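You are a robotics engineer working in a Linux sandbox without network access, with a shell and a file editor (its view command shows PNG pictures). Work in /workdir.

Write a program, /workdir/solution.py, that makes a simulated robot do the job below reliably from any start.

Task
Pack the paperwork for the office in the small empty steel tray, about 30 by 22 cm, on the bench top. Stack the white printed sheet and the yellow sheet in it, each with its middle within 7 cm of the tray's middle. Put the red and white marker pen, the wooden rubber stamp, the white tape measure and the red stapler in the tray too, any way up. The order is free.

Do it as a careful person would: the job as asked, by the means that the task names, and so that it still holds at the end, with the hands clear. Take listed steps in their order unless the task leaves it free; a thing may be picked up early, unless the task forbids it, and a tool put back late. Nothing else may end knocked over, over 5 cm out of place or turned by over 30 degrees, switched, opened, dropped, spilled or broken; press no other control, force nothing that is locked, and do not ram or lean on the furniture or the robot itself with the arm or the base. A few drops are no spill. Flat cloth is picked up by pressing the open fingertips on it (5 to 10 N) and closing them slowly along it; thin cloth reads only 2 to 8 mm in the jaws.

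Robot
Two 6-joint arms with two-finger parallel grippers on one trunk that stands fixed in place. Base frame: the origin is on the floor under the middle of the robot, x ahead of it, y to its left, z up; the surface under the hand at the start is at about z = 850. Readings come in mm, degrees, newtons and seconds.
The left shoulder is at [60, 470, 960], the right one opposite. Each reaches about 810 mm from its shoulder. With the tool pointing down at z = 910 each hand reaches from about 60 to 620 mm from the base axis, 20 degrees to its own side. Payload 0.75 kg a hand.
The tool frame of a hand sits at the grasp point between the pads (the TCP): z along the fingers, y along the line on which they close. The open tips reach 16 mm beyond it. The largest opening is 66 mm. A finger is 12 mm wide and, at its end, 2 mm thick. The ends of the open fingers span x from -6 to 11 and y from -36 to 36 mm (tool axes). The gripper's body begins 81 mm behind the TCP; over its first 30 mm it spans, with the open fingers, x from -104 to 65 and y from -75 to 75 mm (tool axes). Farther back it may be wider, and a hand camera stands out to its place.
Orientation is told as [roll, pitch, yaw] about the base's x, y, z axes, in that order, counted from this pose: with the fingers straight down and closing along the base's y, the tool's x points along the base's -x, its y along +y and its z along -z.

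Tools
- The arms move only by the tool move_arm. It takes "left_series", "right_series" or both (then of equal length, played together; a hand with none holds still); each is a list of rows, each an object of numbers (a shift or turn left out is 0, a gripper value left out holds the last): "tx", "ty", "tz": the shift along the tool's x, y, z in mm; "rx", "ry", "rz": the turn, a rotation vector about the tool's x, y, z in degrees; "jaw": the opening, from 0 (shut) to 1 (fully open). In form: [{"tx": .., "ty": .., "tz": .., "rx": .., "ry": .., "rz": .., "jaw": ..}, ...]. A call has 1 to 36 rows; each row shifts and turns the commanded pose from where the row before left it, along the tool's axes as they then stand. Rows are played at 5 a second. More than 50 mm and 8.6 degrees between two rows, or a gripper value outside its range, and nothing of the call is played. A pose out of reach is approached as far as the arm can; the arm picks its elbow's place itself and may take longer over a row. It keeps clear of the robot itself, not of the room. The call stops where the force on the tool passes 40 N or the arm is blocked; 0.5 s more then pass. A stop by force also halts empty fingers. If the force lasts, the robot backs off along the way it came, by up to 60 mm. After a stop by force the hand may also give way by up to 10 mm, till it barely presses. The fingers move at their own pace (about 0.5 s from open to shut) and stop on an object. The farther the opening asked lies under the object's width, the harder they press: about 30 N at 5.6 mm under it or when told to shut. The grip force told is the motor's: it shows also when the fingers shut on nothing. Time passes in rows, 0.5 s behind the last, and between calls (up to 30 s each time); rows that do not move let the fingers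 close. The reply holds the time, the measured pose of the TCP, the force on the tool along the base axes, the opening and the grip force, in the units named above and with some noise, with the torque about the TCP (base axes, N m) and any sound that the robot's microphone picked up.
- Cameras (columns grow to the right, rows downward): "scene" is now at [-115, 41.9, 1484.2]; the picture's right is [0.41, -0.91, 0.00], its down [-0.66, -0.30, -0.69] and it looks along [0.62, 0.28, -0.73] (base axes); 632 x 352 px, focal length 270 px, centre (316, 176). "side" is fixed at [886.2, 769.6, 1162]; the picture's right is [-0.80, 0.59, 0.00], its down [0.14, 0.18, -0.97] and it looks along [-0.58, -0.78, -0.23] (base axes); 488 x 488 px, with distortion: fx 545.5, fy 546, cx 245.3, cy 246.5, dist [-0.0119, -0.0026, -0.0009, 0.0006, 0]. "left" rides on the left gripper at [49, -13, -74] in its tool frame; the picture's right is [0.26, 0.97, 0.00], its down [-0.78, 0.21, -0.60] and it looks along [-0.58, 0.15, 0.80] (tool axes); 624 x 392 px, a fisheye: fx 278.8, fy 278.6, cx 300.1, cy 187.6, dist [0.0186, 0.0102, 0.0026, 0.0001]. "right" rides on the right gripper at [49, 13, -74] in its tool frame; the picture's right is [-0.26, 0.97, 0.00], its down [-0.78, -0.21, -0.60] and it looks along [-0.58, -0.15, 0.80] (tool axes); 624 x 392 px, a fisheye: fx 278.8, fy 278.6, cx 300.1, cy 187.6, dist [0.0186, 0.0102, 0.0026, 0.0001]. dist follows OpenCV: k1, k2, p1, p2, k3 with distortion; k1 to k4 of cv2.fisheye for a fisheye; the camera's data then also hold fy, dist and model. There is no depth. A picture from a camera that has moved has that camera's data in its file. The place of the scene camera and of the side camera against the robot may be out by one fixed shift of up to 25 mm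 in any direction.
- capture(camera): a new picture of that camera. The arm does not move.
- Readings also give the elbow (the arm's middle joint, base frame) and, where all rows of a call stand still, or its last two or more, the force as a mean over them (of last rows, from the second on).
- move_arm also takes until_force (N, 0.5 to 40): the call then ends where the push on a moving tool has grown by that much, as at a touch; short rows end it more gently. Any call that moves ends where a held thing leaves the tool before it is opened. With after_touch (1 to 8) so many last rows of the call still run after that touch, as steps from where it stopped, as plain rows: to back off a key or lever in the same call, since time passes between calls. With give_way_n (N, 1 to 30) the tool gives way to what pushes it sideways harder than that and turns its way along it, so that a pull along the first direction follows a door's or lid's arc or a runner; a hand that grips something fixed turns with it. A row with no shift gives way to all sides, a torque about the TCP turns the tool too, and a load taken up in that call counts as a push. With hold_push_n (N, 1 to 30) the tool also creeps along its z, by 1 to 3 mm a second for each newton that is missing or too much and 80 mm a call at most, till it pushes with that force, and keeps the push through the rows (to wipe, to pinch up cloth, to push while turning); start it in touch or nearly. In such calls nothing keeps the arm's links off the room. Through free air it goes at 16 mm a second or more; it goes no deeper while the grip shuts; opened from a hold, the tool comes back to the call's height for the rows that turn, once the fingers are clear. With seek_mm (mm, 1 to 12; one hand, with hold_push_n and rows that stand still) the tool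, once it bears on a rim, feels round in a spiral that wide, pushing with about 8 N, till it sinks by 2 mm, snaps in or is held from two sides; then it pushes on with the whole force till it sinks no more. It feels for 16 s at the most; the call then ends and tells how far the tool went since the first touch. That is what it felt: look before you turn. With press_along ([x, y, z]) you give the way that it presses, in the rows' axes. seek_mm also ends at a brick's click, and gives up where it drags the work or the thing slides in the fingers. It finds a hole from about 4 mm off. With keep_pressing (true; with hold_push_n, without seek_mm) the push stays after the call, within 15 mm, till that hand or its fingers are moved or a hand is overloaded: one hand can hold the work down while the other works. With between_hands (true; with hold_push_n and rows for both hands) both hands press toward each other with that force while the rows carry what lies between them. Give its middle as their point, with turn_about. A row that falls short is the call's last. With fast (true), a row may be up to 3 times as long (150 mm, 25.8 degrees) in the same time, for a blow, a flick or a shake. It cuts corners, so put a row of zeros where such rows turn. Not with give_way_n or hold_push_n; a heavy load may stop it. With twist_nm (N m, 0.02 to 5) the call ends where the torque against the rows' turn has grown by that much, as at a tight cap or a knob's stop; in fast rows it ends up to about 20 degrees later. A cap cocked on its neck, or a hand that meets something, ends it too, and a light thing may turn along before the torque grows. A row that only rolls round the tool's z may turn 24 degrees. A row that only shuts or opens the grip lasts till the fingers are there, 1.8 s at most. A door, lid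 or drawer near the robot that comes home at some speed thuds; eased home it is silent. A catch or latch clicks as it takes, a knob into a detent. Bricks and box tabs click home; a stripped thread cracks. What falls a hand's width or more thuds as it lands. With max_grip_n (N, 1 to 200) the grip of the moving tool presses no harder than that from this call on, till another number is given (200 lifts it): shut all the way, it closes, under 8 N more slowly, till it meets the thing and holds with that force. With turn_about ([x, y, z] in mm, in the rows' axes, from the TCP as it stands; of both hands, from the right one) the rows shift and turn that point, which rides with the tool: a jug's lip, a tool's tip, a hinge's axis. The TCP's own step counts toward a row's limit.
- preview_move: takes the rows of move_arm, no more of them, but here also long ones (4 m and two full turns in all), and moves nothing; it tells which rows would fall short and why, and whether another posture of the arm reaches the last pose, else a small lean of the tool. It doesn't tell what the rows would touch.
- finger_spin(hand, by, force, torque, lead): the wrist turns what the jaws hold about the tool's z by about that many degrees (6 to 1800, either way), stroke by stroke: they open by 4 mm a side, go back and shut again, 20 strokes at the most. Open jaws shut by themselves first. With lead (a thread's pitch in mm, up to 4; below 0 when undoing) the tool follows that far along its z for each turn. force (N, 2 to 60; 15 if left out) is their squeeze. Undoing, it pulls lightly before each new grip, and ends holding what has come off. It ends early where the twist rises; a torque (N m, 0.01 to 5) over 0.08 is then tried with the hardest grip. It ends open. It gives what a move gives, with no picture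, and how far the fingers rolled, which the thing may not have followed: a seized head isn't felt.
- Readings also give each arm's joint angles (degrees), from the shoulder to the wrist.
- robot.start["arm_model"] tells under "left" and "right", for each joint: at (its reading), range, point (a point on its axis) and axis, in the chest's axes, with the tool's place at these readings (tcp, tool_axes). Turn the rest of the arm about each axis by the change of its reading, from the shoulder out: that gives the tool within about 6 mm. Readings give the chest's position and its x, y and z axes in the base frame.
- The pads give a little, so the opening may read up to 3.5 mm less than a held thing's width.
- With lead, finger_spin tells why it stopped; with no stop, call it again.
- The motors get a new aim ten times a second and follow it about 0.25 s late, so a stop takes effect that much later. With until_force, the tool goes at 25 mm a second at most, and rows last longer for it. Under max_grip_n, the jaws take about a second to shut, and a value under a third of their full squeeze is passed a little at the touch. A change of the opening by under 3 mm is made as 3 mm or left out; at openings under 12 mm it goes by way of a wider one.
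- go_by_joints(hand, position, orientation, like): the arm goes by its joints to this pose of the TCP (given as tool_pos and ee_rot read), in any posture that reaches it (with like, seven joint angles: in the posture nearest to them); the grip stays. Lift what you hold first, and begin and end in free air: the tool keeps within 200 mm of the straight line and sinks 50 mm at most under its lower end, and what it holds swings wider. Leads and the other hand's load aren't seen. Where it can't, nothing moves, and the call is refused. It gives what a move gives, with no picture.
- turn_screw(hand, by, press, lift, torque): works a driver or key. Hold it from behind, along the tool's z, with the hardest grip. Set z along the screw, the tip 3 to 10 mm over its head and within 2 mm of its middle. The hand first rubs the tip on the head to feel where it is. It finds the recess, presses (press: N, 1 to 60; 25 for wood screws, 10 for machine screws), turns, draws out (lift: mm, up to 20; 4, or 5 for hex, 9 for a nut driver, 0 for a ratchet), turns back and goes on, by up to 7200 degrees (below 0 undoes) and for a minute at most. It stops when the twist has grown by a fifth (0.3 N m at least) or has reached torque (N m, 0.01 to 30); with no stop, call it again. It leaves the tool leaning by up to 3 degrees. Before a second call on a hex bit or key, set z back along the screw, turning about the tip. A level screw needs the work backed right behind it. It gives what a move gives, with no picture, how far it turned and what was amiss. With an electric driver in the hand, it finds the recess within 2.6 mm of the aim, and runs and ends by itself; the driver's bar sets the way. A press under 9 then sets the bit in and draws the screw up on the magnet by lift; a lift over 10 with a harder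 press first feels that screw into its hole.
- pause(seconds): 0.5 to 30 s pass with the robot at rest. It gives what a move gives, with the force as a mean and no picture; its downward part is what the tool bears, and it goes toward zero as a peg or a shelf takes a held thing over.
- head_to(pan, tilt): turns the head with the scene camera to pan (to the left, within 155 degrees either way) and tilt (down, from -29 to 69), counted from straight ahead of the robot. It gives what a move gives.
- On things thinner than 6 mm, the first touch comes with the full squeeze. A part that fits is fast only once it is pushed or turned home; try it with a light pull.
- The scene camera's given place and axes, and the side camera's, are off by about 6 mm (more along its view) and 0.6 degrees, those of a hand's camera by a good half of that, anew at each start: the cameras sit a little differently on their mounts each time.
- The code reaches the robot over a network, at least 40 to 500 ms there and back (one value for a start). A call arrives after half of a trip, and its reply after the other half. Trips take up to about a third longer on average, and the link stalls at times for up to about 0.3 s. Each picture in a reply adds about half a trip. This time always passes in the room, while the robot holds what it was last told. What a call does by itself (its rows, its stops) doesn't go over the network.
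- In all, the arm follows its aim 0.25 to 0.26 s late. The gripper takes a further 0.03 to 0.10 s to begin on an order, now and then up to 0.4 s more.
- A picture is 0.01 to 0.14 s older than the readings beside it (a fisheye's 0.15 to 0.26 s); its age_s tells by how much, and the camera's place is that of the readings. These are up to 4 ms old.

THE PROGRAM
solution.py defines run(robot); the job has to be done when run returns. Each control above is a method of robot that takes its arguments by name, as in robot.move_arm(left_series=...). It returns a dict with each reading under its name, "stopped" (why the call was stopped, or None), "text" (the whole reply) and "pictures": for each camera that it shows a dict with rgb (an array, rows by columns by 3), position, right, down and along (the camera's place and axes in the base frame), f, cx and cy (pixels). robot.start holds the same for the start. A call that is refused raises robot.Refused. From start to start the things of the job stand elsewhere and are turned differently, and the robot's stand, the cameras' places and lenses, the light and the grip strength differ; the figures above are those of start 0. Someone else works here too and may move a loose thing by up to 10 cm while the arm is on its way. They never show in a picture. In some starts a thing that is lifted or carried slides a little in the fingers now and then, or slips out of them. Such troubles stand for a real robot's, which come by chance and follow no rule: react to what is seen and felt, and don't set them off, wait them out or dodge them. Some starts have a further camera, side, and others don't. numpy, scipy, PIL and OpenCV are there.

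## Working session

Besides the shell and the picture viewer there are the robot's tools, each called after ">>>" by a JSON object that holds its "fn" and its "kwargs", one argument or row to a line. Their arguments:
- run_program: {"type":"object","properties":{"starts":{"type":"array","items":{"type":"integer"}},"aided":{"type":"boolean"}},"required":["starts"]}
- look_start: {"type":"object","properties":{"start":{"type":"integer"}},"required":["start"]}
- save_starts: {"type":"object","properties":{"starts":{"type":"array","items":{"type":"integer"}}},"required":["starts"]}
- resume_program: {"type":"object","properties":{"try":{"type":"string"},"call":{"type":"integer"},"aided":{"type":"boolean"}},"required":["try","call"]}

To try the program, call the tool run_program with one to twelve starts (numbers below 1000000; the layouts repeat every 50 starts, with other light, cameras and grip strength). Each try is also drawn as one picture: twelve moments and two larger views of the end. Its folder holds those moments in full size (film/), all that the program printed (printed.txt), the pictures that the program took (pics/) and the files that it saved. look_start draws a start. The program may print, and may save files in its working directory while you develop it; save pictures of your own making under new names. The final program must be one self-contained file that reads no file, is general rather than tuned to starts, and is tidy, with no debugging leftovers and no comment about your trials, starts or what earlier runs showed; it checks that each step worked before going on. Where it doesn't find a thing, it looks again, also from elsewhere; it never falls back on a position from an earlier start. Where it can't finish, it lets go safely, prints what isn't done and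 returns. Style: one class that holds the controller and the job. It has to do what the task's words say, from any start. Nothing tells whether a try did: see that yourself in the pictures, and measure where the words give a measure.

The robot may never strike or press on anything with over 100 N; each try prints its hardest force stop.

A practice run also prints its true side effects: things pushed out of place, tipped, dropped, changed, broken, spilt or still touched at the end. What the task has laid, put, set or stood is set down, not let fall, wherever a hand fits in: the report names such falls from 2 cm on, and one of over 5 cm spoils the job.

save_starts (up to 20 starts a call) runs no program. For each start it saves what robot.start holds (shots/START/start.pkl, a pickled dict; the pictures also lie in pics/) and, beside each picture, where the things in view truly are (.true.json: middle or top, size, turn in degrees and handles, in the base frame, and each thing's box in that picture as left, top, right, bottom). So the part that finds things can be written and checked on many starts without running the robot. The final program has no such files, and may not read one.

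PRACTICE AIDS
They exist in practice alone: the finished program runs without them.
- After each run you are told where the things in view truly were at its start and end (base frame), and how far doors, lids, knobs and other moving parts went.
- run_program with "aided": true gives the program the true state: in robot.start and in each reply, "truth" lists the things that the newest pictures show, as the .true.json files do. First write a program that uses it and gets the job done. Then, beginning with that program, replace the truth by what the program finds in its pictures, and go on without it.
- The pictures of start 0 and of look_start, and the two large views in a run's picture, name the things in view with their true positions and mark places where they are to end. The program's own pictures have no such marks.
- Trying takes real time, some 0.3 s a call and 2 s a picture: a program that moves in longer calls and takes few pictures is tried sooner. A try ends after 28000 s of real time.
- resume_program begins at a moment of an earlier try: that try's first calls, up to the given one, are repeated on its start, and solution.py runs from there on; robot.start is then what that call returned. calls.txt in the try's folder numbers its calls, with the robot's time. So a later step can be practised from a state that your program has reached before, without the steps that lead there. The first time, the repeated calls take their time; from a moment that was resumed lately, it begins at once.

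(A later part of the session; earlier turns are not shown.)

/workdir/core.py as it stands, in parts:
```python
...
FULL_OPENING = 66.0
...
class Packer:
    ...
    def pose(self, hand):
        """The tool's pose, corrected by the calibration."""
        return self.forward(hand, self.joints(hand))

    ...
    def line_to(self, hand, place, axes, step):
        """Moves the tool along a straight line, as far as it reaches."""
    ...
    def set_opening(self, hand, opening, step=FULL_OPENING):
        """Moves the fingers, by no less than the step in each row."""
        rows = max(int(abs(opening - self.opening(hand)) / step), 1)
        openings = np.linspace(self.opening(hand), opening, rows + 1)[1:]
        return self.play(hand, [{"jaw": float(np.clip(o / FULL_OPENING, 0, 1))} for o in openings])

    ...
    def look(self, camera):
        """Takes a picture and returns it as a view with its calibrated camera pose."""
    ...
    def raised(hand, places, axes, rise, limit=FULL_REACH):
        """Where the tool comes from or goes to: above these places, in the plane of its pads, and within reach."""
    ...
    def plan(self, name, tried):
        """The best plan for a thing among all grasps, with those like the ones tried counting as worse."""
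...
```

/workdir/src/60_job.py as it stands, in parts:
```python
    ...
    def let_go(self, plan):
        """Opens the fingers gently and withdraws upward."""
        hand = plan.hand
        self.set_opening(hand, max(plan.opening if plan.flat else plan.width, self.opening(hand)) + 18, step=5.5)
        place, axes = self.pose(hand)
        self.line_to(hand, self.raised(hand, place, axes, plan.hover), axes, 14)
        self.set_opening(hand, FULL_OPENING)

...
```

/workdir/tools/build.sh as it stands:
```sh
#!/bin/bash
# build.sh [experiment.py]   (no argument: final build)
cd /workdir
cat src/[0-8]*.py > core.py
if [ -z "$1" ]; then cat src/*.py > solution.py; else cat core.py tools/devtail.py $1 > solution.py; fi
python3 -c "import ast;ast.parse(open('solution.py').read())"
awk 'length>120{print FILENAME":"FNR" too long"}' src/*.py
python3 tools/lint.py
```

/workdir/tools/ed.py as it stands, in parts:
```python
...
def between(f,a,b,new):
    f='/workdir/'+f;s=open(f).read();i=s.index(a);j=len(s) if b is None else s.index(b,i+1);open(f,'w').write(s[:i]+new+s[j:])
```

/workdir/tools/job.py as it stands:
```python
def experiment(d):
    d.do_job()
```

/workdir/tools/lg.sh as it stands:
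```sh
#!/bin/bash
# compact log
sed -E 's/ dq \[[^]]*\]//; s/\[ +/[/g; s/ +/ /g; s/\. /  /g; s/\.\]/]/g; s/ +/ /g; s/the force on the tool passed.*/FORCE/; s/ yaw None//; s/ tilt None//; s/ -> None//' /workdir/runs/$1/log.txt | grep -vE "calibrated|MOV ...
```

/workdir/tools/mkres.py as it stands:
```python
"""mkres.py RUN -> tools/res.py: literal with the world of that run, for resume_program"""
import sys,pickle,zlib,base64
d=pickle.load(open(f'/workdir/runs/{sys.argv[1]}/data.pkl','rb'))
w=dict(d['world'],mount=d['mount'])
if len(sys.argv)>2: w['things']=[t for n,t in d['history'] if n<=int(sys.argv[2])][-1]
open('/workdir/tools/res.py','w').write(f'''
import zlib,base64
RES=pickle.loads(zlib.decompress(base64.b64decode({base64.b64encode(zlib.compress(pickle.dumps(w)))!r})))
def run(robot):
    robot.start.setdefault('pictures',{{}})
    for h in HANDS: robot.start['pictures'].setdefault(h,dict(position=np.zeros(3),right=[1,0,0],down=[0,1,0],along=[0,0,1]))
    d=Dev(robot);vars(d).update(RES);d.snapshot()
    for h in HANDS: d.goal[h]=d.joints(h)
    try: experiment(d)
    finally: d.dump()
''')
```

```bash
cd /workdir && cut -c1-220 tools/devtail.py; for r in 041_start106 041_start112 041_start109 040_start100 041_start108; do tools/lg.sh $r 120 | grep -E "down True|PLAN" | head -7 | cut -c1-60; echo; done
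```

```text
import pickle, time
np.set_printoptions(precision=2,suppress=True,linewidth=200)
class Tap:
    def __init__(s,robot):
        s.r=robot;s.start=robot.start;s.Refused=robot.Refused;s.truth={};s.n=0;s.busy=None;s.upd(robot.start)
    def upd(s,o):
        t=o.get('truth') or []
        for x in (t['things'] if isinstance(t,dict) else t): 
            b=s.truth.get(x['name']);s.truth[x['name']]=x
            if b and 'centre' in x and x['name'] not in('stapler arm','mould of fresh concrete','concrete cube',s.busy) and not x['name'].startswith('goal') and np.linalg.norm(np.subtract(x['centre'],b['centre']))>7:
                open('log.txt','a').write(f"   >> call {s.n+1} MOVED {x['name']} {b['centre']} -> {x['centre']} yaw {b.get('yaw')} -> {x.get('yaw')} tilt {x.get('tilt')}\n")
    def __getattr__(s,k):
        def f(**a):
            o=getattr(s.r,k)(**a);s.upd(o);s.n+=1
            ex={a:b for a,b in o.items() if b and not a.startswith(('left','right','chest','head')) and a not in('t','text','pictures','truth','taken','stops so far') and not a.startswith('stopped ')}
            if ex: open('log.txt','a').write(f'   !! call {s.n} {k} {ex}\n')
            return o
        return f
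PEEK=False
NAMES={'tray':'sample tray','white sheet':'cube test sheet','yellow sheet':'delivery note','stapler':'stapler','tape measure':'tape measure','stamp':'rubber stamp','marker':'marker pen'}
class Dev(Packer):
    def __init__(s,robot):
        s.all=[];s.history=[];s.moves=[];super().__init__(Tap(robot));s.truth=s.robot.truth
    def note(s,*a):
        with open('log.txt','a') as f: print(f"[{s.robot.n} {s.reply['t']:.0f}s v{len(s.all)-1}]",*[round(float(x),2) if isinstance(x,(float,np.floating)) else x for x in a],file=f)
    def look(s,c):
        for u in s.all[:-36]+s.all[29:-6]:
            if not getattr(s,'stock',0): vars(u).pop('colours',None);vars(u).pop('light',None)
        v=super().look(c);v.truth=dict(s.truth);v.reply={k:x for k,x in s.reply.items() if k not in('pictures','truth','text')};v.index=len(s.all);s.all.append(v);return v
    def state(s,h,tag=''):
        p,R=s.pose(h);g,G=s.forward(h,s.goal[h])
        s.note(tag,h,'at',p.round(1),'err',(p-g).round(1),s.untwist(R@G.T).round(1),'dq',s.joints(h)-s.goal[h],'F',s.reply[h+'_contact_force'],'w',s.opening(h),s.reply[h+'_grip_force'])
    def told(s,name,m):
        if m is None: return None
        o=f'{m.spot.round(0)} yaw {m.yaw:.0f} att {m.attitude[0]} score {m.score:.2f}'
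        t=s.truth.get(NAMES[name])
        if t: o+=f" | truth d {(m.spot-t['centre'][:2]).round(0)} z {t['centre'][2]} yaw {t.get('yaw')} tilt {t.get('tilt')}"+(f" open {t['lies_open']} top {t['top_z']}" if 'lies_open' in t else '')
        return o
    def calibrate(s,views):
        r=super().calibrate(views);s.note('calibrated' if r else 'CALIBRATION False',s.offsets);return r
    def take_stock(s):
        s.stock=1;super().take_stock();s.stock=0;s.snapshot()
        for u in s.all: vars(u).pop('colours',None);vars(u).pop('light',None)
    def spot_in(s,name,*a):
        m=super().spot_in(name,*a);s.note('spot',name,name in s.things,s.told(name,s.things.get(name,m)));return m
    def tint(s,t,v):
        r=super().tint(t,v);s.note('tint',t.kind,t.score,r);return r
    def confirm(s,name,v):
        t=s.things[name];r=super().confirm(name,v)
        if not r or name!='tray': s.note('confirm' if name!='tray' else 'check',name,r,s.told(name,s.fits[-2]),'shift',s.fits[-2].spot-t.spot,s.fits[-1].spot-t.spot)
        return r
    def fit(s,*a,**k):
        m=super().fit(*a,**k);s.fits=getattr(s,'fits',[])[-1:]+[m];return m
    def off_centre(s,t,v):
        r=super().off_centre(t,v)
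        if r>10: s.note('off centre',r,r<30)
        return r
    def tray_moved(s,v):
        r=super().tray_moved(v)
        if r: s.note('TRAY MOVED',s.told('tray',s.things['tray']))
        return r
    def plan(s,name,*a):
        s.history.append((s.robot.n,dict(s.things)));t=time.process_time();p=super().plan(name,*a)
        if p: s.note('PLAN',name,p.hand,p.lean,p.cost,p.in_tray,p.end_spot.round(),round(p.turn),f'{time.process_time()-t:.0f}s')
        else: s.note('NOPLAN',name)
        return p
    def lower_to(s,h,*a):
        r=super().lower_to(h,*a);s.state(h,f'down {r}');return r
    def take(s,p):
        r=super().take(p);s.state(p.hand,f'held {r}');return r
    def haul(s,p):
        super().haul(p);s.state(p.hand,'hauled')
    def lift(s,p):
        s.robot.busy=NAMES[p.name];r=super().lift(p);s.state(p.hand,f'lifted {r}');return r
    def deliver(s,p):
        r=super().deliver(p)
        if not r: s.state(p.hand,'delivered False')
        return r
    def let_go(s,p):
        super().let_go(p);s.robot.busy=None
    def play(s,h,rows):
        cmd=s.inverse(h,*s.aim[h])[0];q0=s.read_joints(h);ok=super().play(h,rows)
        s.moves.append((s.robot.n,h,len(rows),cmd,q0,s.read_joints(h),s.reply[h+'_contact_force'],ok,s.robot.busy,s.aim[h],s.read_pose(h),s.reply['text']));return ok
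    def snapshot(s):
        s.world=dict(things=dict(s.things),front=s.front,ground=s.ground,offsets=dict(s.offsets))
    def dump(s):
        keep=('camera','rgb','focal','centre','fisheye','given','joints','place','axes','truth','reply','index')
        for i in range(0,len(s.all),40): pickle.dump([{k:getattr(v,k) for k in keep} for v in s.all[i:i+40]],open(f'views{i//40}.pkl','wb'))
        pickle.dump(dict(offsets=s.offsets,mount=s.mount,history=s.history+[(s.robot.n,s.things)],moves=s.moves,world=getattr(s,'world',None)),open('data.pkl','wb'))
def run(robot):
    d=Dev(robot)
    try: experiment(d)
    finally: d.dump()
[63 86s v28] PLAN white sheet left [30 0 0] 3.46 True [376 1
[70 133s v29] down True left at [349.1 -89.1 866.2] err [-0.
[80 154s v30] down True left at [374.4 143 882.1] err [-1 -0
[84 161s v31] PLAN yellow sheet left [0 0 0] 0.0 True [384 1
[90 174s v32] down True left at [357 390.3 868.4] err [0.5 0
[98 197s v33] down True left at [384 144.7 883.5] err [-0.2 
[102 204s v34] PLAN tape measure left [5 0 0] 2.19 True [454

[63 91s v28] PLAN white sheet left [20 0 0] 1.09 True [437 2
[70 138s v29] down True left at [404.3 -41 869.5] err [0.9 -
[81 162s v31] down True left at [437.4 195.8 884 ] err [0.7 
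[85 168s v32] PLAN yellow sheet left [0 0 0] 0.0 True [437 2
[91 183s v33] down True left at [410.9 441.3 867.7] err [0.4
[101 205s v34] down True left at [437.9 197.7 884.4] err [0.
[105 212s v35] PLAN tape measure left [-20 8 0] 4.56 True [5

[63 117s v28] PLAN white sheet left [35 0 0] 3.49 True [394 
[70 168s v29] down True left at [356.1 -92.3 866.7] err [-0 
[79 196s v30] down True left at [395.8 159.5 883.2] err [1.6
[83 206s v31] PLAN yellow sheet left [0 0 0] 0.0 True [394 1
[89 222s v32] down True left at [369.6 386.9 867.8] err [0.2
[99 248s v33] down True left at [393.2 143.8 884.1] err [-0.
[103 257s v34] PLAN tape measure left [-10 0 0] 0.19 True [4

[63 109s v28] PLAN white sheet left [-10 0 0] 0.8 True [393 
[70 157s v29] down True left at [362 -42.8 866.6] err [-1.6 
[80 186s v30] down True left at [392.3 197.6 885.3] err [-0.
[84 194s v31] PLAN yellow sheet left [0 0 0] 0.0 True [393 1
[90 209s v32] down True left at [368.3 437.6 867.9] err [-0.
[98 230s v33] down True left at [392.8 192.5 884.9] err [-0.
[102 239s v34] PLAN tape measure left [15 0 0] 1.81 True [46

[63 90s v28] PLAN white sheet right [35 0 0] 4.21 True [452 
[70 137s v29] down True right at [338.2 -135.8 865.2] err [-
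[80 167s v31] down True right at [448.9 83.6 877.7] err [-0.
[84 174s v32] PLAN yellow sheet left [0 0 0] 0.0 True [468 1
[93 195s v33] down True left at [357.1 341.2 867.3] err [0.1
[101 214s v34] down True left at [467.9 102.9 883.7] err [-0
[105 221s v35] PLAN tape measure left [0 0 0] 0.0 True [510 
```

```bash
cd /workdir && cp -r src exp/src_041 && python3 - <<'E'
import sys;sys.path.insert(0,'tools')
import ed,inspect
print(inspect.getsource(ed))
E
cat > exp/x8.py <<'E'
def experiment(d):
    h='left'
    def show(tag):
        d.look('scene');T=d.truth;c=np.array(T['sample tray']['centre'][:2])
        print(tag,'z',d.pose(h)[0].round(),'w',d.opening(h),*[f"{k[0]} {(T[k]['centre'][:2]-c)} z{T[k]['centre'][2]-853:.0f} o{T[k]['lies_open']} h{T[k]['top_z']-853:.0f}" for k in ('cube test sheet','delivery note')])
    show('before')
    place,axes=d.pose(h)
    for opening,rise in ((16,10),(28,20),(40,30),(54,155)):
        d.set_opening(h,opening,step=5.5);show('opened')
        d.line_to(h,d.raised(h,place,axes,rise),axes,14);show('risen')
E
python3 tools/mkres.py 041_start106 98; tools/build.sh "tools/res.py exp/x8.py"
```

```text
def sub(f,a,b,n=1):
    f='/workdir/'+f;s=open(f).read();assert s.count(a)>=1,(f,a);assert n==0 or s.count(a)==n,(s.count(a),a);open(f,'w').write(s.replace(a,b))
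def between(f,a,b,new):
    f='/workdir/'+f;s=open(f).read();i=s.index(a);j=len(s) if b is None else s.index(b,i+1);open(f,'w').write(s[:i]+new+s[j:])
```

>>> {"fn": "resume_program", "kwargs": {
  "try": "041_start106",
  "call": 98,
  "aided": true
}}

```text
start 106: the program ran to its end; ended at 213 s after 17 calls; force stops 0; side effects: none; picture: runs/042_start106/film.png
truly, at the start (base frame, mm): cube test sheet middle [360.0, -90.0, 850.0], its own corners [[443.0, 8.0, 850.0], [295.0, 21.0, 850.0], [277.0, -188.0, 850.0], [425.0, -201.0, 850.0]], 100% lying open; sample tray middle [390.0, 150.0, 872.0], turned 0.0 degrees; delivery note middle [360.0, 390.0, 850.0], its own corners [[421.0, 503.0, 850.0], [274.0, 485.0, 850.0], [299.0, 277.0, 850.0], [446.0, 295.0, 850.0]], 100% lying open; marker pen middle [524.0, -263.0, 859.0], turned -30.0 degrees; rubber stamp middle [295.0, -238.0, 889.0], turned -48.0 degrees; stapler middle [530.0, -128.0, 866.0], turned -179.0 degrees; tape measure middle [577.0, 370.0, 883.0], turned 62.0 degrees; stapler arm middle [529.0, -128.0, 891.0], turned to -0.0 degrees (shut 0.0, open 9.0); rebound hammer plunger middle [650.0, 267.0, 875.0], slid to -0.0 (shut 0.0, open 60.0); mould oil pot middle [680.0, 130.0, 872.0], turned -90.0 degrees; rebound hammer middle [650.0, 420.0, 877.0], turned -90.0 degrees
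truly, at the end (base frame, mm): cube test sheet middle [360.0, 148.0, 857.0], its own corners [[273.0, 229.0, 857.0], [262.0, 82.0, 854.0], [448.0, 67.0, 854.0], [458.0, 215.0, 854.0]], 91% lying open; sample tray middle [390.0, 150.0, 872.0], turned 0.0 degrees; delivery note middle [380.0, 151.0, 869.0], its own corners [[476.0, 85.0, 854.0], [465.0, 232.0, 854.0], [282.0, 217.0, 857.0], [294.0, 70.0, 863.0]], 90% lying open; marker pen middle [524.0, -263.0, 859.0], turned -30.0 degrees; rubber stamp middle [295.0, -238.0, 889.0], turned -48.0 degrees; stapler middle [530.0, -128.0, 866.0], turned -179.0 degrees; tape measure middle [577.0, 370.0, 883.0], turned 62.0 degrees; probe thermometer middle [290.0, -670.0, 860.0], turned -90.0 degrees; mould of fresh concrete middle [590.0, -550.0, 906.0], turned -90.0 degrees; cover meter middle [400.0, -731.0, 893.0], turned -90.0 degrees; rebound hammer plunger middle [650.0, 267.0, 875.0], slid to -0.0 (shut 0.0, open 60.0); mould oil pot middle [680.0, 130.0, 872.0], turned -90.0 degrees; stapler arm middle [529.0, -128.0, 891.0], turned to -0.0 degrees (shut 0.0, open 9.0); mould of fresh concrete middle [590.0, -720.0, 906.0], turned -90.0 degrees; bench scale tare button middle [694.0, -410.0, 914.0], slid to -0.0 (shut 0.0, open 2.0); rebound hammer middle [650.0, 420.0, 877.0], turned -90.0 degrees
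truly, parts that move: stapler arm turns from 0 (shut) to 9 (open) degrees: -0 at the start, -0 to -0 on the way, -0 at the end; rebound hammer plunger slides from 0 (shut) to 60 (open) mm: -0 at the start, -0 to -0 on the way, -0 at the end; bench scale tare button slides from 0 (shut) to 2 (open) mm: -0 at the start, -0 to -0 on the way, -0 at the end; ultrasonic pulse tester sliding probe slides from 0 (shut) to 46 (open) mm: 0 at the start, 0 to 0 on the way, 0 at the end; ultrasonic pulse tester power switch turns from 0 (shut) to 60 (open) degrees: 0 at the start, 0 to 0 on the way, 0 at the end; ultrasonic pulse tester pulse button slides from 0 (shut) to 4 (open) mm: -0 at the start, -0 to -0 on the way, -0 at the end; cube height gauge jaw slides from 0 (shut) to 80 (open) mm: 0.3 at the start, 0.3 to 0.3 on the way, 0.3 at the end; tag printer lid turns from 0 (shut) to 85 (open) degrees: -0 at the start, -0 to -0 on the way, -0 at the end
before z [384. 145. 884.] w 1.5 c [-15.  -4.] z4 o0.93 h20 d [ 1. -1.] z17 o0.85 h45
opened z [384. 145. 882.] w 16.3 c [-23.  -4.] z4 o0.92 h23 d [ 0. -1.] z17 o0.88 h56
risen z [382. 147. 886.] w 16.3 c [-25.  -2.] z4 o0.91 h23 d [-3.  2.] z17 o0.9 h40
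opened z [382. 147. 886.] w 28.1 c [-30.  -2.] z4 o0.92 h22 d [-8.  2.] z16 o0.9 h39
risen z [382. 147. 892.] w 28.1 c [-30.  -2.] z4 o0.91 h23 d [-10.   2.] z16 o0.9 h41
opened z [383. 147. 893.] w 40.3 c [-30.  -2.] z4 o0.91 h24 d [-10.   1.] z16 o0.9 h43
risen z [383. 147. 902.] w 40.3 c [-30.  -2.] z4 o0.91 h24 d [-10.   1.] z16 o0.9 h43
opened z [383. 147. 903.] w 53.6 c [-30.  -2.] z4 o0.91 h24 d [-10.   1.] z16 o0.9 h43
risen z [ 384.  145. 1030.] w 53.6 c [-30.  -2.] z4 o0.91 h24 d [-10.   1.] z16 o0.9 h43
```

```bash
cd /workdir && python3 - <<'E'
import sys;sys.path.insert(0,'tools')
from ed import *
between('src/60_job.py','    def let_go(','    def check_delivery','''    def let_go(self, plan):
        """Opens the fingers gently and withdraws upward; they open wide only where they drag nothing along."""
        hand = plan.hand
        spare, rises = (12, (26, plan.hover)) if plan.flat else (18, (plan.hover,))
        self.set_opening(hand, max(plan.width, self.opening(hand)) + spare, step=5.5)
        place, axes = self.pose(hand)
        for rise in rises:
            self.line_to(hand, self.raised(hand, place, axes, rise), axes, 14)
            self.set_opening(hand, FULL_OPENING)

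''')
E
tools/build.sh tools/job.py
```

```text
(no output)
```

>>> {"fn": "run_program", "kwargs": {
  "starts": [106,113,114,115,117,118],
  "aided": true
}}

```text
start 106: the program ran to its end; ended at 355 s after 188 calls; force stops 2, the hardest at 40 N; side effects: none; picture: runs/043_start106/film.png
truly, at the start (base frame, mm): cube test sheet middle [360.0, -90.0, 850.0], its own corners [[443.0, 8.0, 850.0], [295.0, 21.0, 850.0], [277.0, -188.0, 850.0], [425.0, -201.0, 850.0]], 100% lying open; sample tray middle [390.0, 150.0, 872.0], turned 0.0 degrees; delivery note middle [360.0, 390.0, 850.0], its own corners [[421.0, 503.0, 850.0], [274.0, 485.0, 850.0], [299.0, 277.0, 850.0], [446.0, 295.0, 850.0]], 100% lying open; marker pen middle [524.0, -263.0, 859.0], turned -30.0 degrees; rubber stamp middle [295.0, -238.0, 889.0], turned -48.0 degrees; stapler middle [530.0, -128.0, 866.0], turned -179.0 degrees; tape measure middle [577.0, 370.0, 883.0], turned 62.0 degrees; stapler arm middle [529.0, -128.0, 891.0], turned to -0.0 degrees (shut 0.0, open 9.0); rebound hammer plunger middle [650.0, 267.0, 875.0], slid to -0.0 (shut 0.0, open 60.0); mould oil pot middle [680.0, 130.0, 872.0], turned -90.0 degrees; rebound hammer middle [650.0, 420.0, 877.0], turned -90.0 degrees
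truly, at the end (base frame, mm): cube test sheet middle [395.0, 159.0, 856.0], its own corners [[487.0, 77.0, 854.0], [494.0, 225.0, 854.0], [316.0, 247.0, 857.0], [285.0, 102.0, 854.0]], 94% lying open; sample tray middle [390.0, 150.0, 872.0], turned 0.0 degrees; delivery note middle [391.0, 156.0, 860.0], its own corners [[495.0, 100.0, 854.0], [464.0, 245.0, 855.0], [292.0, 217.0, 856.0], [310.0, 70.0, 854.0]], 89% lying open; marker pen middle [288.0, 134.0, 863.0], turned -74.0 degrees; rubber stamp middle [486.0, 92.0, 893.0], turned 9.0 degrees; stapler middle [346.0, 141.0, 871.0], turned -90.0 degrees; tape measure middle [463.0, 177.0, 888.0], turned 31.0 degrees; probe thermometer middle [290.0, -670.0, 860.0], turned -90.0 degrees; mould of fresh concrete middle [590.0, -550.0, 906.0], turned -90.0 degrees; cover meter middle [400.0, -731.0, 893.0], turned -90.0 degrees; mould of fresh concrete middle [590.0, -720.0, 906.0], turned -90.0 degrees; rebound hammer middle [650.0, 420.0, 877.0], turned -90.0 degrees; duster middle [365.0, 815.0, 863.0], its own corners [[427.0, 887.0, 852.0], [437.0, 812.0, 856.0], [282.0, 773.0, 851.0], [316.0, 868.0, 851.0]], 36% lying open; bench scale tare button middle [694.0, -410.0, 914.0], slid to -0.0 (shut 0.0, open 2.0); stapler arm middle [345.0, 139.0, 896.0], turned to -0.0 degrees (shut 0.0, open 9.0); concrete cube middle [350.0, -900.0, 900.0], turned -90.0 degrees
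truly, parts that move: stapler arm turns from 0 (shut) to 9 (open) degrees: -0 at the start, -0 to -0 on the way, -0 at the end; rebound hammer plunger slides from 0 (shut) to 60 (open) mm: -0 at the start, -0 to -0 on the way, -0 at the end; bench scale tare button slides from 0 (shut) to 2 (open) mm: -0 at the start, -0 to -0 on the way, -0 at the end; ultrasonic pulse tester sliding probe slides from 0 (shut) to 46 (open) mm: 0 at the start, 0 to 0 on the way, 0 at the end; ultrasonic pulse tester power switch turns from 0 (shut) to 60 (open) degrees: 0 at the start, 0 to 0 on the way, 0 at the end; ultrasonic pulse tester pulse button slides from 0 (shut) to 4 (open) mm: -0 at the start, -0 to -0 on the way, -0 at the end; cube height gauge jaw slides from 0 (shut) to 80 (open) mm: 0.3 at the start, 0.3 to 0.3 on the way, 0.3 at the end; tag printer print button slides from 0 (shut) to 4 (open) mm: -0 at the start, -0 to -0 on the way, -0 at the end
Everything is in the tray.

start 113: the program ran to its end; ended at 350 s after 184 calls; force stops 0; side effects: none; picture: runs/043_start113/film.png
truly, at the start (base frame, mm): cube test sheet middle [360.0, -190.0, 850.0], its own corners [[443.0, -92.0, 850.0], [295.0, -79.0, 850.0], [277.0, -288.0, 850.0], [425.0, -301.0, 850.0]], 100% lying open; sample tray middle [390.0, 50.0, 872.0], turned 0.0 degrees; delivery note middle [360.0, 290.0, 850.0], its own corners [[421.0, 403.0, 850.0], [274.0, 385.0, 850.0], [299.0, 177.0, 850.0], [446.0, 195.0, 850.0]], 100% lying open; marker pen middle [565.0, -419.0, 859.0], turned -69.0 degrees; rubber stamp middle [295.0, -378.0, 889.0], turned 51.0 degrees; stapler middle [636.0, -143.0, 866.0], turned -21.0 degrees; tape measure middle [558.0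, 214.0, 883.0], turned -143.0 degrees; stapler arm middle [637.0, -144.0, 891.0], turned to -0.0 degrees (shut 0.0, open 9.0); rebound hammer plunger middle [650.0, 168.0, 875.0], slid to -0.0 (shut 0.0, open 60.0); mould oil pot middle [680.0, 30.0, 872.0], turned -90.0 degrees
truly, at the end (base frame, mm): cube test sheet middle [364.0, 50.0, 856.0], its own corners [[284.0, 141.0, 854.0], [251.0, -3.0, 854.0], [454.0, -36.0, 854.0], [470.0, 111.0, 854.0]], 97% lying open; sample tray middle [390.0, 50.0, 872.0], turned 0.0 degrees; delivery note middle [379.0, 54.0, 863.0], its own corners [[477.0, -16.0, 854.0], [470.0, 132.0, 855.0], [285.0, 126.0, 885.0], [281.0, -16.0, 854.0]], 91% lying open; marker pen middle [281.0, 52.0, 862.0], turned -66.0 degrees; rubber stamp middle [277.0, -7.0, 893.0], turned 106.0 degrees; stapler middle [425.0, 10.0, 875.0], turned 1.0 degrees; tape measure middle [457.0, 80.0, 888.0], turned -166.0 degrees; duster middle [365.0, 715.0, 863.0], its own corners [[426.0, 787.0, 852.0], [437.0, 712.0, 856.0], [282.0, 673.0, 851.0], [316.0, 768.0, 851.0]], 36% lying open; probe thermometer middle [290.0, -770.0, 860.0], turned -90.0 degrees; mould of fresh concrete middle [590.0, -650.0, 906.0], turned -90.0 degrees; bench scale tare button middle [694.0, -510.0, 914.0], slid to -0.0 (shut 0.0, open 2.0); cover meter middle [400.0, -831.0, 893.0], turned -90.0 degrees; rebound hammer middle [650.0, 320.0, 877.0], turned -90.0 degrees; mould of fresh concrete middle [590.0, -820.0, 906.0], turned -90.0 degrees
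truly, parts that move: stapler arm turns from 0 (shut) to 9 (open) degrees: -0 at the start, -0 to -0 on the way, -0 at the end; rebound hammer plunger slides from 0 (shut) to 60 (open) mm: -0 at the start, -0 to -0 on the way, -0 at the end; bench scale tare button slides from 0 (shut) to 2 (open) mm: -0 at the start, -0 to -0 on the way, -0 at the end; ultrasonic pulse tester sliding probe slides from 0 (shut) to 46 (open) mm: 0 at the start, 0 to 0 on the way, 0 at the end; ultrasonic pulse tester pulse button slides from 0 (shut) to 4 (open) mm: -0 at the start, -0 to -0 on the way, -0 at the end; reference stone chest basalt drawer slides from 0 (shut) to 270 (open) mm: 0 at the start, 0 to 0 on the way, 0 at the end; ultrasonic pulse tester power switch turns from 0 (shut) to 60 (open) degrees: 0 at the start, 0 to 0 on the way, 0 at the end; cube height gauge jaw slides from 0 (shut) to 80 (open) mm: 0.3 at the start, 0.3 to 0.3 on the way, 0.3 at the end
Everything is in the tray.

start 114: the program ran to its end; ended at 387 s after 186 calls; force stops 0; side effects: none; picture: runs/043_start114/film.png
truly, at the start (base frame, mm): cube test sheet middle [360.0, -40.0, 850.0], its own corners [[443.0, 58.0, 850.0], [295.0, 71.0, 850.0], [277.0, -138.0, 850.0], [425.0, -151.0, 850.0]], 100% lying open; sample tray middle [390.0, 200.0, 872.0], turned 0.0 degrees; delivery note middle [360.0, 440.0, 850.0], its own corners [[421.0, 553.0, 850.0], [274.0, 535.0, 850.0], [299.0, 327.0, 850.0], [446.0, 345.0, 850.0]], 100% lying open; marker pen middle [402.0, -314.0, 859.0], turned -151.0 degrees; rubber stamp middle [358.0, -218.0, 889.0], turned -125.0 degrees; stapler middle [593.0, -200.0, 866.0], turned -115.0 degrees; tape measure middle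 [710.0, 305.0, 883.0], turned -159.0 degrees; stapler arm middle [592.0, -201.0, 891.0], turned to -0.0 degrees (shut 0.0, open 9.0); rebound hammer plunger middle [650.0, 317.0, 875.0], slid to -0.0 (shut 0.0, open 60.0); mould oil pot middle [680.0, 180.0, 872.0], turned -90.0 degrees
truly, at the end (base frame, mm): cube test sheet middle [388.0, 196.0, 856.0], its own corners [[287.0, 262.0, 854.0], [299.0, 114.0, 854.0], [486.0, 128.0, 854.0], [479.0, 276.0, 854.0]], 93% lying open; sample tray middle [390.0, 200.0, 872.0], turned 0.0 degrees; delivery note middle [388.0, 198.0, 858.0], its own corners [[486.0, 131.0, 854.0], [474.0, 278.0, 855.0], [290.0, 266.0, 855.0], [301.0, 118.0, 855.0]], 91% lying open; marker pen middle [287.0, 174.0, 863.0], turned -88.0 degrees; rubber stamp middle [489.0, 171.0, 893.0], turned -4.0 degrees; stapler middle [338.0, 192.0, 871.0], turned -91.0 degrees; tape measure middle [459.0, 227.0, 888.0], turned 164.0 degrees; probe thermometer middle [290.0, -620.0, 860.0], turned -90.0 degrees; cover meter middle [400.0, -681.0, 893.0], turned -90.0 degrees; mould of fresh concrete middle [590.0, -500.0, 906.0], turned -90.0 degrees; mould of fresh concrete middle [590.0, -670.0, 906.0], turned -90.0 degrees; rebound hammer middle [650.0, 470.0, 877.0], turned -90.0 degrees; stapler arm middle [338.0, 191.0, 896.0], turned to -0.0 degrees (shut 0.0, open 9.0); concrete cube middle [350.0, -850.0, 900.0], turned -90.0 degrees; rebound hammer plunger middle [650.0, 317.0, 875.0], slid to -0.0 (shut 0.0, open 60.0); duster middle [365.0, 865.0, 863.0], its own corners [[427.0, 937.0, 852.0], [438.0, 862.0, 856.0], [282.0, 823.0, 851.0], [316.0, 918.0, 851.0]], 36% lying open
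truly, parts that move: stapler arm turns from 0 (shut) to 9 (open) degrees: -0 at the start, -0 to -0 on the way, -0 at the end; rebound hammer plunger slides from 0 (shut) to 60 (open) mm: -0 at the start, -0 to -0 on the way, -0 at the end; bench scale tare button slides from 0 (shut) to 2 (open) mm: -0 at the start, -0 to -0 on the way, -0 at the end; ultrasonic pulse tester sliding probe slides from 0 (shut) to 46 (open) mm: 0 at the start, 0 to 0 on the way, 0 at the end; ultrasonic pulse tester power switch turns from 0 (shut) to 60 (open) degrees: 0 at the start, 0 to 0 on the way, 0 at the end; ultrasonic pulse tester pulse button slides from 0 (shut) to 4 (open) mm: -0 at the start, -0 to -0 on the way, -0 at the end; cube height gauge jaw slides from 0 (shut) to 80 (open) mm: 0.3 at the start, 0.3 to 0.3 on the way, 0.3 at the end; tag printer print button slides from 0 (shut) to 4 (open) mm: -0 at the start, -0 to -0 on the way, -0 at the end
Everything is in the tray.

start 115: the program ran to its end; ended at 440 s after 208 calls; force stops 2, the hardest at 40 N; side effects: none; picture: runs/043_start115/film.png
truly, at the start (base frame, mm): cube test sheet middle [360.0, -140.0, 850.0], its own corners [[443.0, -42.0, 850.0], [295.0, -29.0, 850.0], [277.0, -238.0, 850.0], [425.0, -251.0, 850.0]], 100% lying open; sample tray middle [390.0, 100.0, 872.0], turned 0.0 degrees; delivery note middle [360.0, 340.0, 850.0], its own corners [[421.0, 453.0, 850.0], [274.0, 435.0, 850.0], [299.0, 227.0, 850.0], [446.0, 245.0, 850.0]], 100% lying open; marker pen middle [561.0, -312.0, 859.0], turned 66.0 degrees; rubber stamp middle [448.0, -297.0, 889.0], turned 156.0 degrees; stapler middle [587.0, -134.0, 866.0], turned 42.0 degrees; tape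 measure middle [685.0, 175.0, 883.0], turned -75.0 degrees; stapler arm middle [588.0, -133.0, 891.0], turned to -0.0 degrees (shut 0.0, open 9.0); rebound hammer plunger middle [650.0, 218.0, 875.0], slid to -0.0 (shut 0.0, open 60.0); mould oil pot middle [680.0, 80.0, 872.0], turned -90.0 degrees; rebound hammer middle [650.0, 370.0, 877.0], turned -90.0 degrees
truly, at the end (base frame, mm): cube test sheet middle [354.0, 90.0, 856.0], its own corners [[453.0, 18.0, 854.0], [453.0, 166.0, 854.0], [249.0, 158.0, 854.0], [261.0, 11.0, 855.0]], 96% lying open; sample tray middle [390.0, 100.0, 872.0], turned 0.0 degrees; delivery note middle [373.0, 103.0, 858.0], its own corners [[472.0, 33.0, 854.0], [466.0, 181.0, 854.0], [278.0, 176.0, 857.0], [278.0, 28.0, 854.0]], 94% lying open; marker pen middle [274.0, 113.0, 862.0], turned -74.0 degrees; rubber stamp middle [487.0, 43.0, 893.0], turned 173.0 degrees; stapler middle [372.0, 82.0, 873.0], turned 75.0 degrees; tape measure middle [461.0, 147.0, 888.0], turned -78.0 degrees; probe thermometer middle [290.0, -720.0, 860.0], turned -90.0 degrees; mould of fresh concrete middle [590.0, -600.0, 906.0], turned -90.0 degrees; duster middle [365.0, 765.0, 863.0], its own corners [[426.0, 837.0, 852.0], [437.0, 762.0, 856.0], [282.0, 723.0, 851.0], [316.0, 818.0, 851.0]], 36% lying open; cover meter middle [400.0, -781.0, 893.0], turned -90.0 degrees; rebound hammer middle [645.0, 370.0, 877.0], turned -96.0 degrees; bench scale tare button middle [694.0, -460.0, 914.0], slid to -0.0 (shut 0.0, open 2.0); mould of fresh concrete middle [590.0, -770.0, 906.0], turned -90.0 degrees
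truly, parts that move: stapler arm turns from 0 (shut) to 9 (open) degrees: -0 at the start, -0 to -0 on the way, -0 at the end; rebound hammer plunger slides from 0 (shut) to 60 (open) mm: -0 at the start, -0 to -0 on the way, -0 at the end; bench scale tare button slides from 0 (shut) to 2 (open) mm: -0 at the start, -0 to -0 on the way, -0 at the end; ultrasonic pulse tester sliding probe slides from 0 (shut) to 46 (open) mm: 0 at the start, 0 to 0 on the way, 0 at the end; ultrasonic pulse tester power switch turns from 0 (shut) to 60 (open) degrees: 0 at the start, 0 to 0 on the way, 0 at the end; ultrasonic pulse tester pulse button slides from 0 (shut) to 4 (open) mm: -0 at the start, -0 to -0 on the way, -0 at the end; cube height gauge jaw slides from 0 (shut) to 80 (open) mm: 0.3 at the start, 0.3 to 0.3 on the way, 0.3 at the end; tag printer lid turns from 0 (shut) to 85 (open) degrees: -0 at the start, -0 to -0 on the way, -0 at the end
Everything is in the tray.

start 117: the program ran to its end; ended at 438 s after 183 calls; force stops 0; side effects: none; picture: runs/043_start117/film.png
truly, at the start (base frame, mm): cube test sheet middle [360.0, -190.0, 850.0], its own corners [[443.0, -92.0, 850.0], [295.0, -79.0, 850.0], [277.0, -288.0, 850.0], [425.0, -301.0, 850.0]], 100% lying open; sample tray middle [344.0, 51.0, 872.0], turned -178.0 degrees; delivery note middle [360.0, 290.0, 850.0], its own corners [[421.0, 403.0, 850.0], [274.0, 385.0, 850.0], [299.0, 177.0, 850.0], [446.0, 195.0, 850.0]], 100% lying open; marker pen middle [516.0, -422.0, 859.0], turned -135.0 degrees; rubber stamp middle [327.0, -364.0, 889.0], turned 151.0 degrees; stapler middle [670.0, -168.0, 866.0], turned -2.0 degrees; tape measure middle [518.0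, 243.0, 883.0], turned 180.0 degrees; stapler arm middle [671.0, -168.0, 891.0], turned to -0.0 degrees (shut 0.0, open 9.0); rebound hammer plunger middle [650.0, 167.0, 875.0], slid to -0.0 (shut 0.0, open 60.0); mould oil pot middle [680.0, 30.0, 872.0], turned -90.0 degrees
truly, at the end (base frame, mm): cube test sheet middle [299.0, 24.0, 856.0], its own corners [[196.0, 84.0, 868.0], [210.0, -62.0, 854.0], [408.0, -35.0, 854.0], [385.0, 112.0, 854.0]], 96% lying open; sample tray middle [344.0, 51.0, 872.0], turned -178.0 degrees; delivery note middle [301.0, 37.0, 858.0], its own corners [[409.0, -19.0, 854.0], [382.0, 126.0, 854.0], [199.0, 98.0, 866.0], [213.0, -48.0, 857.0]], 94% lying open; marker pen middle [251.0, 66.0, 862.0], turned -77.0 degrees; rubber stamp middle [234.0, -15.0, 894.0], turned -74.0 degrees; stapler middle [388.0, 13.0, 870.0], turned 3.0 degrees; tape measure middle [378.0, 73.0, 888.0], turned 158.0 degrees; duster middle [365.0, 715.0, 863.0], its own corners [[427.0, 787.0, 852.0], [437.0, 712.0, 856.0], [282.0, 673.0, 851.0], [316.0, 768.0, 851.0]], 36% lying open; probe thermometer middle [290.0, -770.0, 860.0], turned -90.0 degrees; mould of fresh concrete middle [590.0, -650.0, 906.0], turned -90.0 degrees; bench scale tare button middle [694.0, -510.0, 914.0], slid to -0.0 (shut 0.0, open 2.0); cover meter middle [400.0, -831.0, 893.0], turned -90.0 degrees; rebound hammer middle [650.0, 320.0, 877.0], turned -90.0 degrees; mould of fresh concrete middle [590.0, -820.0, 906.0], turned -90.0 degrees
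truly, parts that move: stapler arm turns from 0 (shut) to 9 (open) degrees: -0 at the start, -0 to -0 on the way, -0 at the end; rebound hammer plunger slides from 0 (shut) to 60 (open) mm: -0 at the start, -0 to -0 on the way, -0 at the end; ultrasonic pulse tester sliding probe slides from 0 (shut) to 46 (open) mm: 0 at the start, 0 to 0 on the way, 0 at the end; bench scale tare button slides from 0 (shut) to 2 (open) mm: -0 at the start, -0 to -0 on the way, -0 at the end; ultrasonic pulse tester pulse button slides from 0 (shut) to 4 (open) mm: -0 at the start, -0 to -0 on the way, -0 at the end; reference stone chest basalt drawer slides from 0 (shut) to 270 (open) mm: 0 at the start, 0 to 0 on the way, 0 at the end; reference stone chest sandstone drawer slides from 0 (shut) to 270 (open) mm: 0 at the start, 0 to 0 on the way, 0 at the end; ultrasonic pulse tester power switch turns from 0 (shut) to 60 (open) degrees: 0 at the start, 0 to 0 on the way, 0 at the end
Everything is in the tray.

start 118: the program ran to its end; ended at 405 s after 187 calls; force stops 0; side effects: none; picture: runs/043_start118/film.png
truly, at the start (base frame, mm): cube test sheet middle [360.0, -90.0, 850.0], its own corners [[443.0, 8.0, 850.0], [295.0, 21.0, 850.0], [277.0, -188.0, 850.0], [425.0, -201.0, 850.0]], 100% lying open; sample tray middle [390.0, 150.0, 872.0], turned 0.0 degrees; delivery note middle [360.0, 390.0, 850.0], its own corners [[421.0, 503.0, 850.0], [274.0, 485.0, 850.0], [299.0, 277.0, 850.0], [446.0, 295.0, 850.0]], 100% lying open; marker pen middle [560.0, -272.0, 859.0], turned 114.0 degrees; rubber stamp middle [367.0, -275.0, 889.0], turned -176.0 degrees; stapler middle [594.0, -118.0, 866.0], turned 23.0 degrees; tape measure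 middle [589.0, 212.0, 883.0], turned 106.0 degrees; stapler arm middle [595.0, -117.0, 891.0], turned to -0.0 degrees (shut 0.0, open 9.0); rebound hammer plunger middle [650.0, 268.0, 875.0], slid to -0.0 (shut 0.0, open 60.0); mould oil pot middle [680.0, 130.0, 872.0], turned -90.0 degrees
truly, at the end (base frame, mm): cube test sheet middle [385.0, 154.0, 856.0], its own corners [[493.0, 97.0, 854.0], [470.0, 244.0, 854.0], [273.0, 206.0, 854.0], [306.0, 61.0, 854.0]], 95% lying open; sample tray middle [390.0, 150.0, 872.0], turned 0.0 degrees; delivery note middle [387.0, 152.0, 859.0], its own corners [[490.0, 89.0, 854.0], [473.0, 236.0, 855.0], [280.0, 210.0, 854.0], [306.0, 64.0, 855.0]], 93% lying open; marker pen middle [288.0, 132.0, 863.0], turned 103.0 degrees; rubber stamp middle [484.0, 79.0, 893.0], turned -167.0 degrees; stapler middle [362.0, 135.0, 875.0], turned 75.0 degrees; tape measure middle [463.0, 186.0, 888.0], turned 104.0 degrees; probe thermometer middle [290.0, -670.0, 860.0], turned -90.0 degrees; mould of fresh concrete middle [590.0, -550.0, 906.0], turned -90.0 degrees; cover meter middle [400.0, -731.0, 893.0], turned -90.0 degrees; mould of fresh concrete middle [590.0, -720.0, 906.0], turned -90.0 degrees; rebound hammer middle [650.0, 420.0, 877.0], turned -90.0 degrees; duster middle [365.0, 815.0, 863.0], its own corners [[426.0, 887.0, 852.0], [437.0, 812.0, 856.0], [282.0, 773.0, 851.0], [316.0, 868.0, 851.0]], 36% lying open; bench scale tare button middle [694.0, -410.0, 914.0], slid to -0.0 (shut 0.0, open 2.0); stapler arm middle [358.0, 137.0, 900.0], turned to -0.0 degrees (shut 0.0, open 9.0); concrete cube middle [350.0, -900.0, 900.0], turned -90.0 degrees
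truly, parts that move: stapler arm turns from 0 (shut) to 9 (open) degrees: -0 at the start, -0 to -0 on the way, -0 at the end; rebound hammer plunger slides from 0 (shut) to 60 (open) mm: -0 at the start, -0 to -0 on the way, -0 at the end; bench scale tare button slides from 0 (shut) to 2 (open) mm: -0 at the start, -0 to -0 on the way, -0 at the end; ultrasonic pulse tester sliding probe slides from 0 (shut) to 46 (open) mm: 0 at the start, 0 to 0 on the way, 0 at the end; ultrasonic pulse tester pulse button slides from 0 (shut) to 4 (open) mm: -0 at the start, -0 to -0 on the way, -0 at the end; ultrasonic pulse tester power switch turns from 0 (shut) to 60 (open) degrees: 0 at the start, 0 to 0 on the way, 0 at the end; cube height gauge jaw slides from 0 (shut) to 80 (open) mm: 0.3 at the start, 0.3 to 0.3 on the way, 0.3 at the end; tag printer lid turns from 0 (shut) to 85 (open) degrees: -0 at the start, -0 to -0 on the way, -0 at the end
Everything is in the tray.
```

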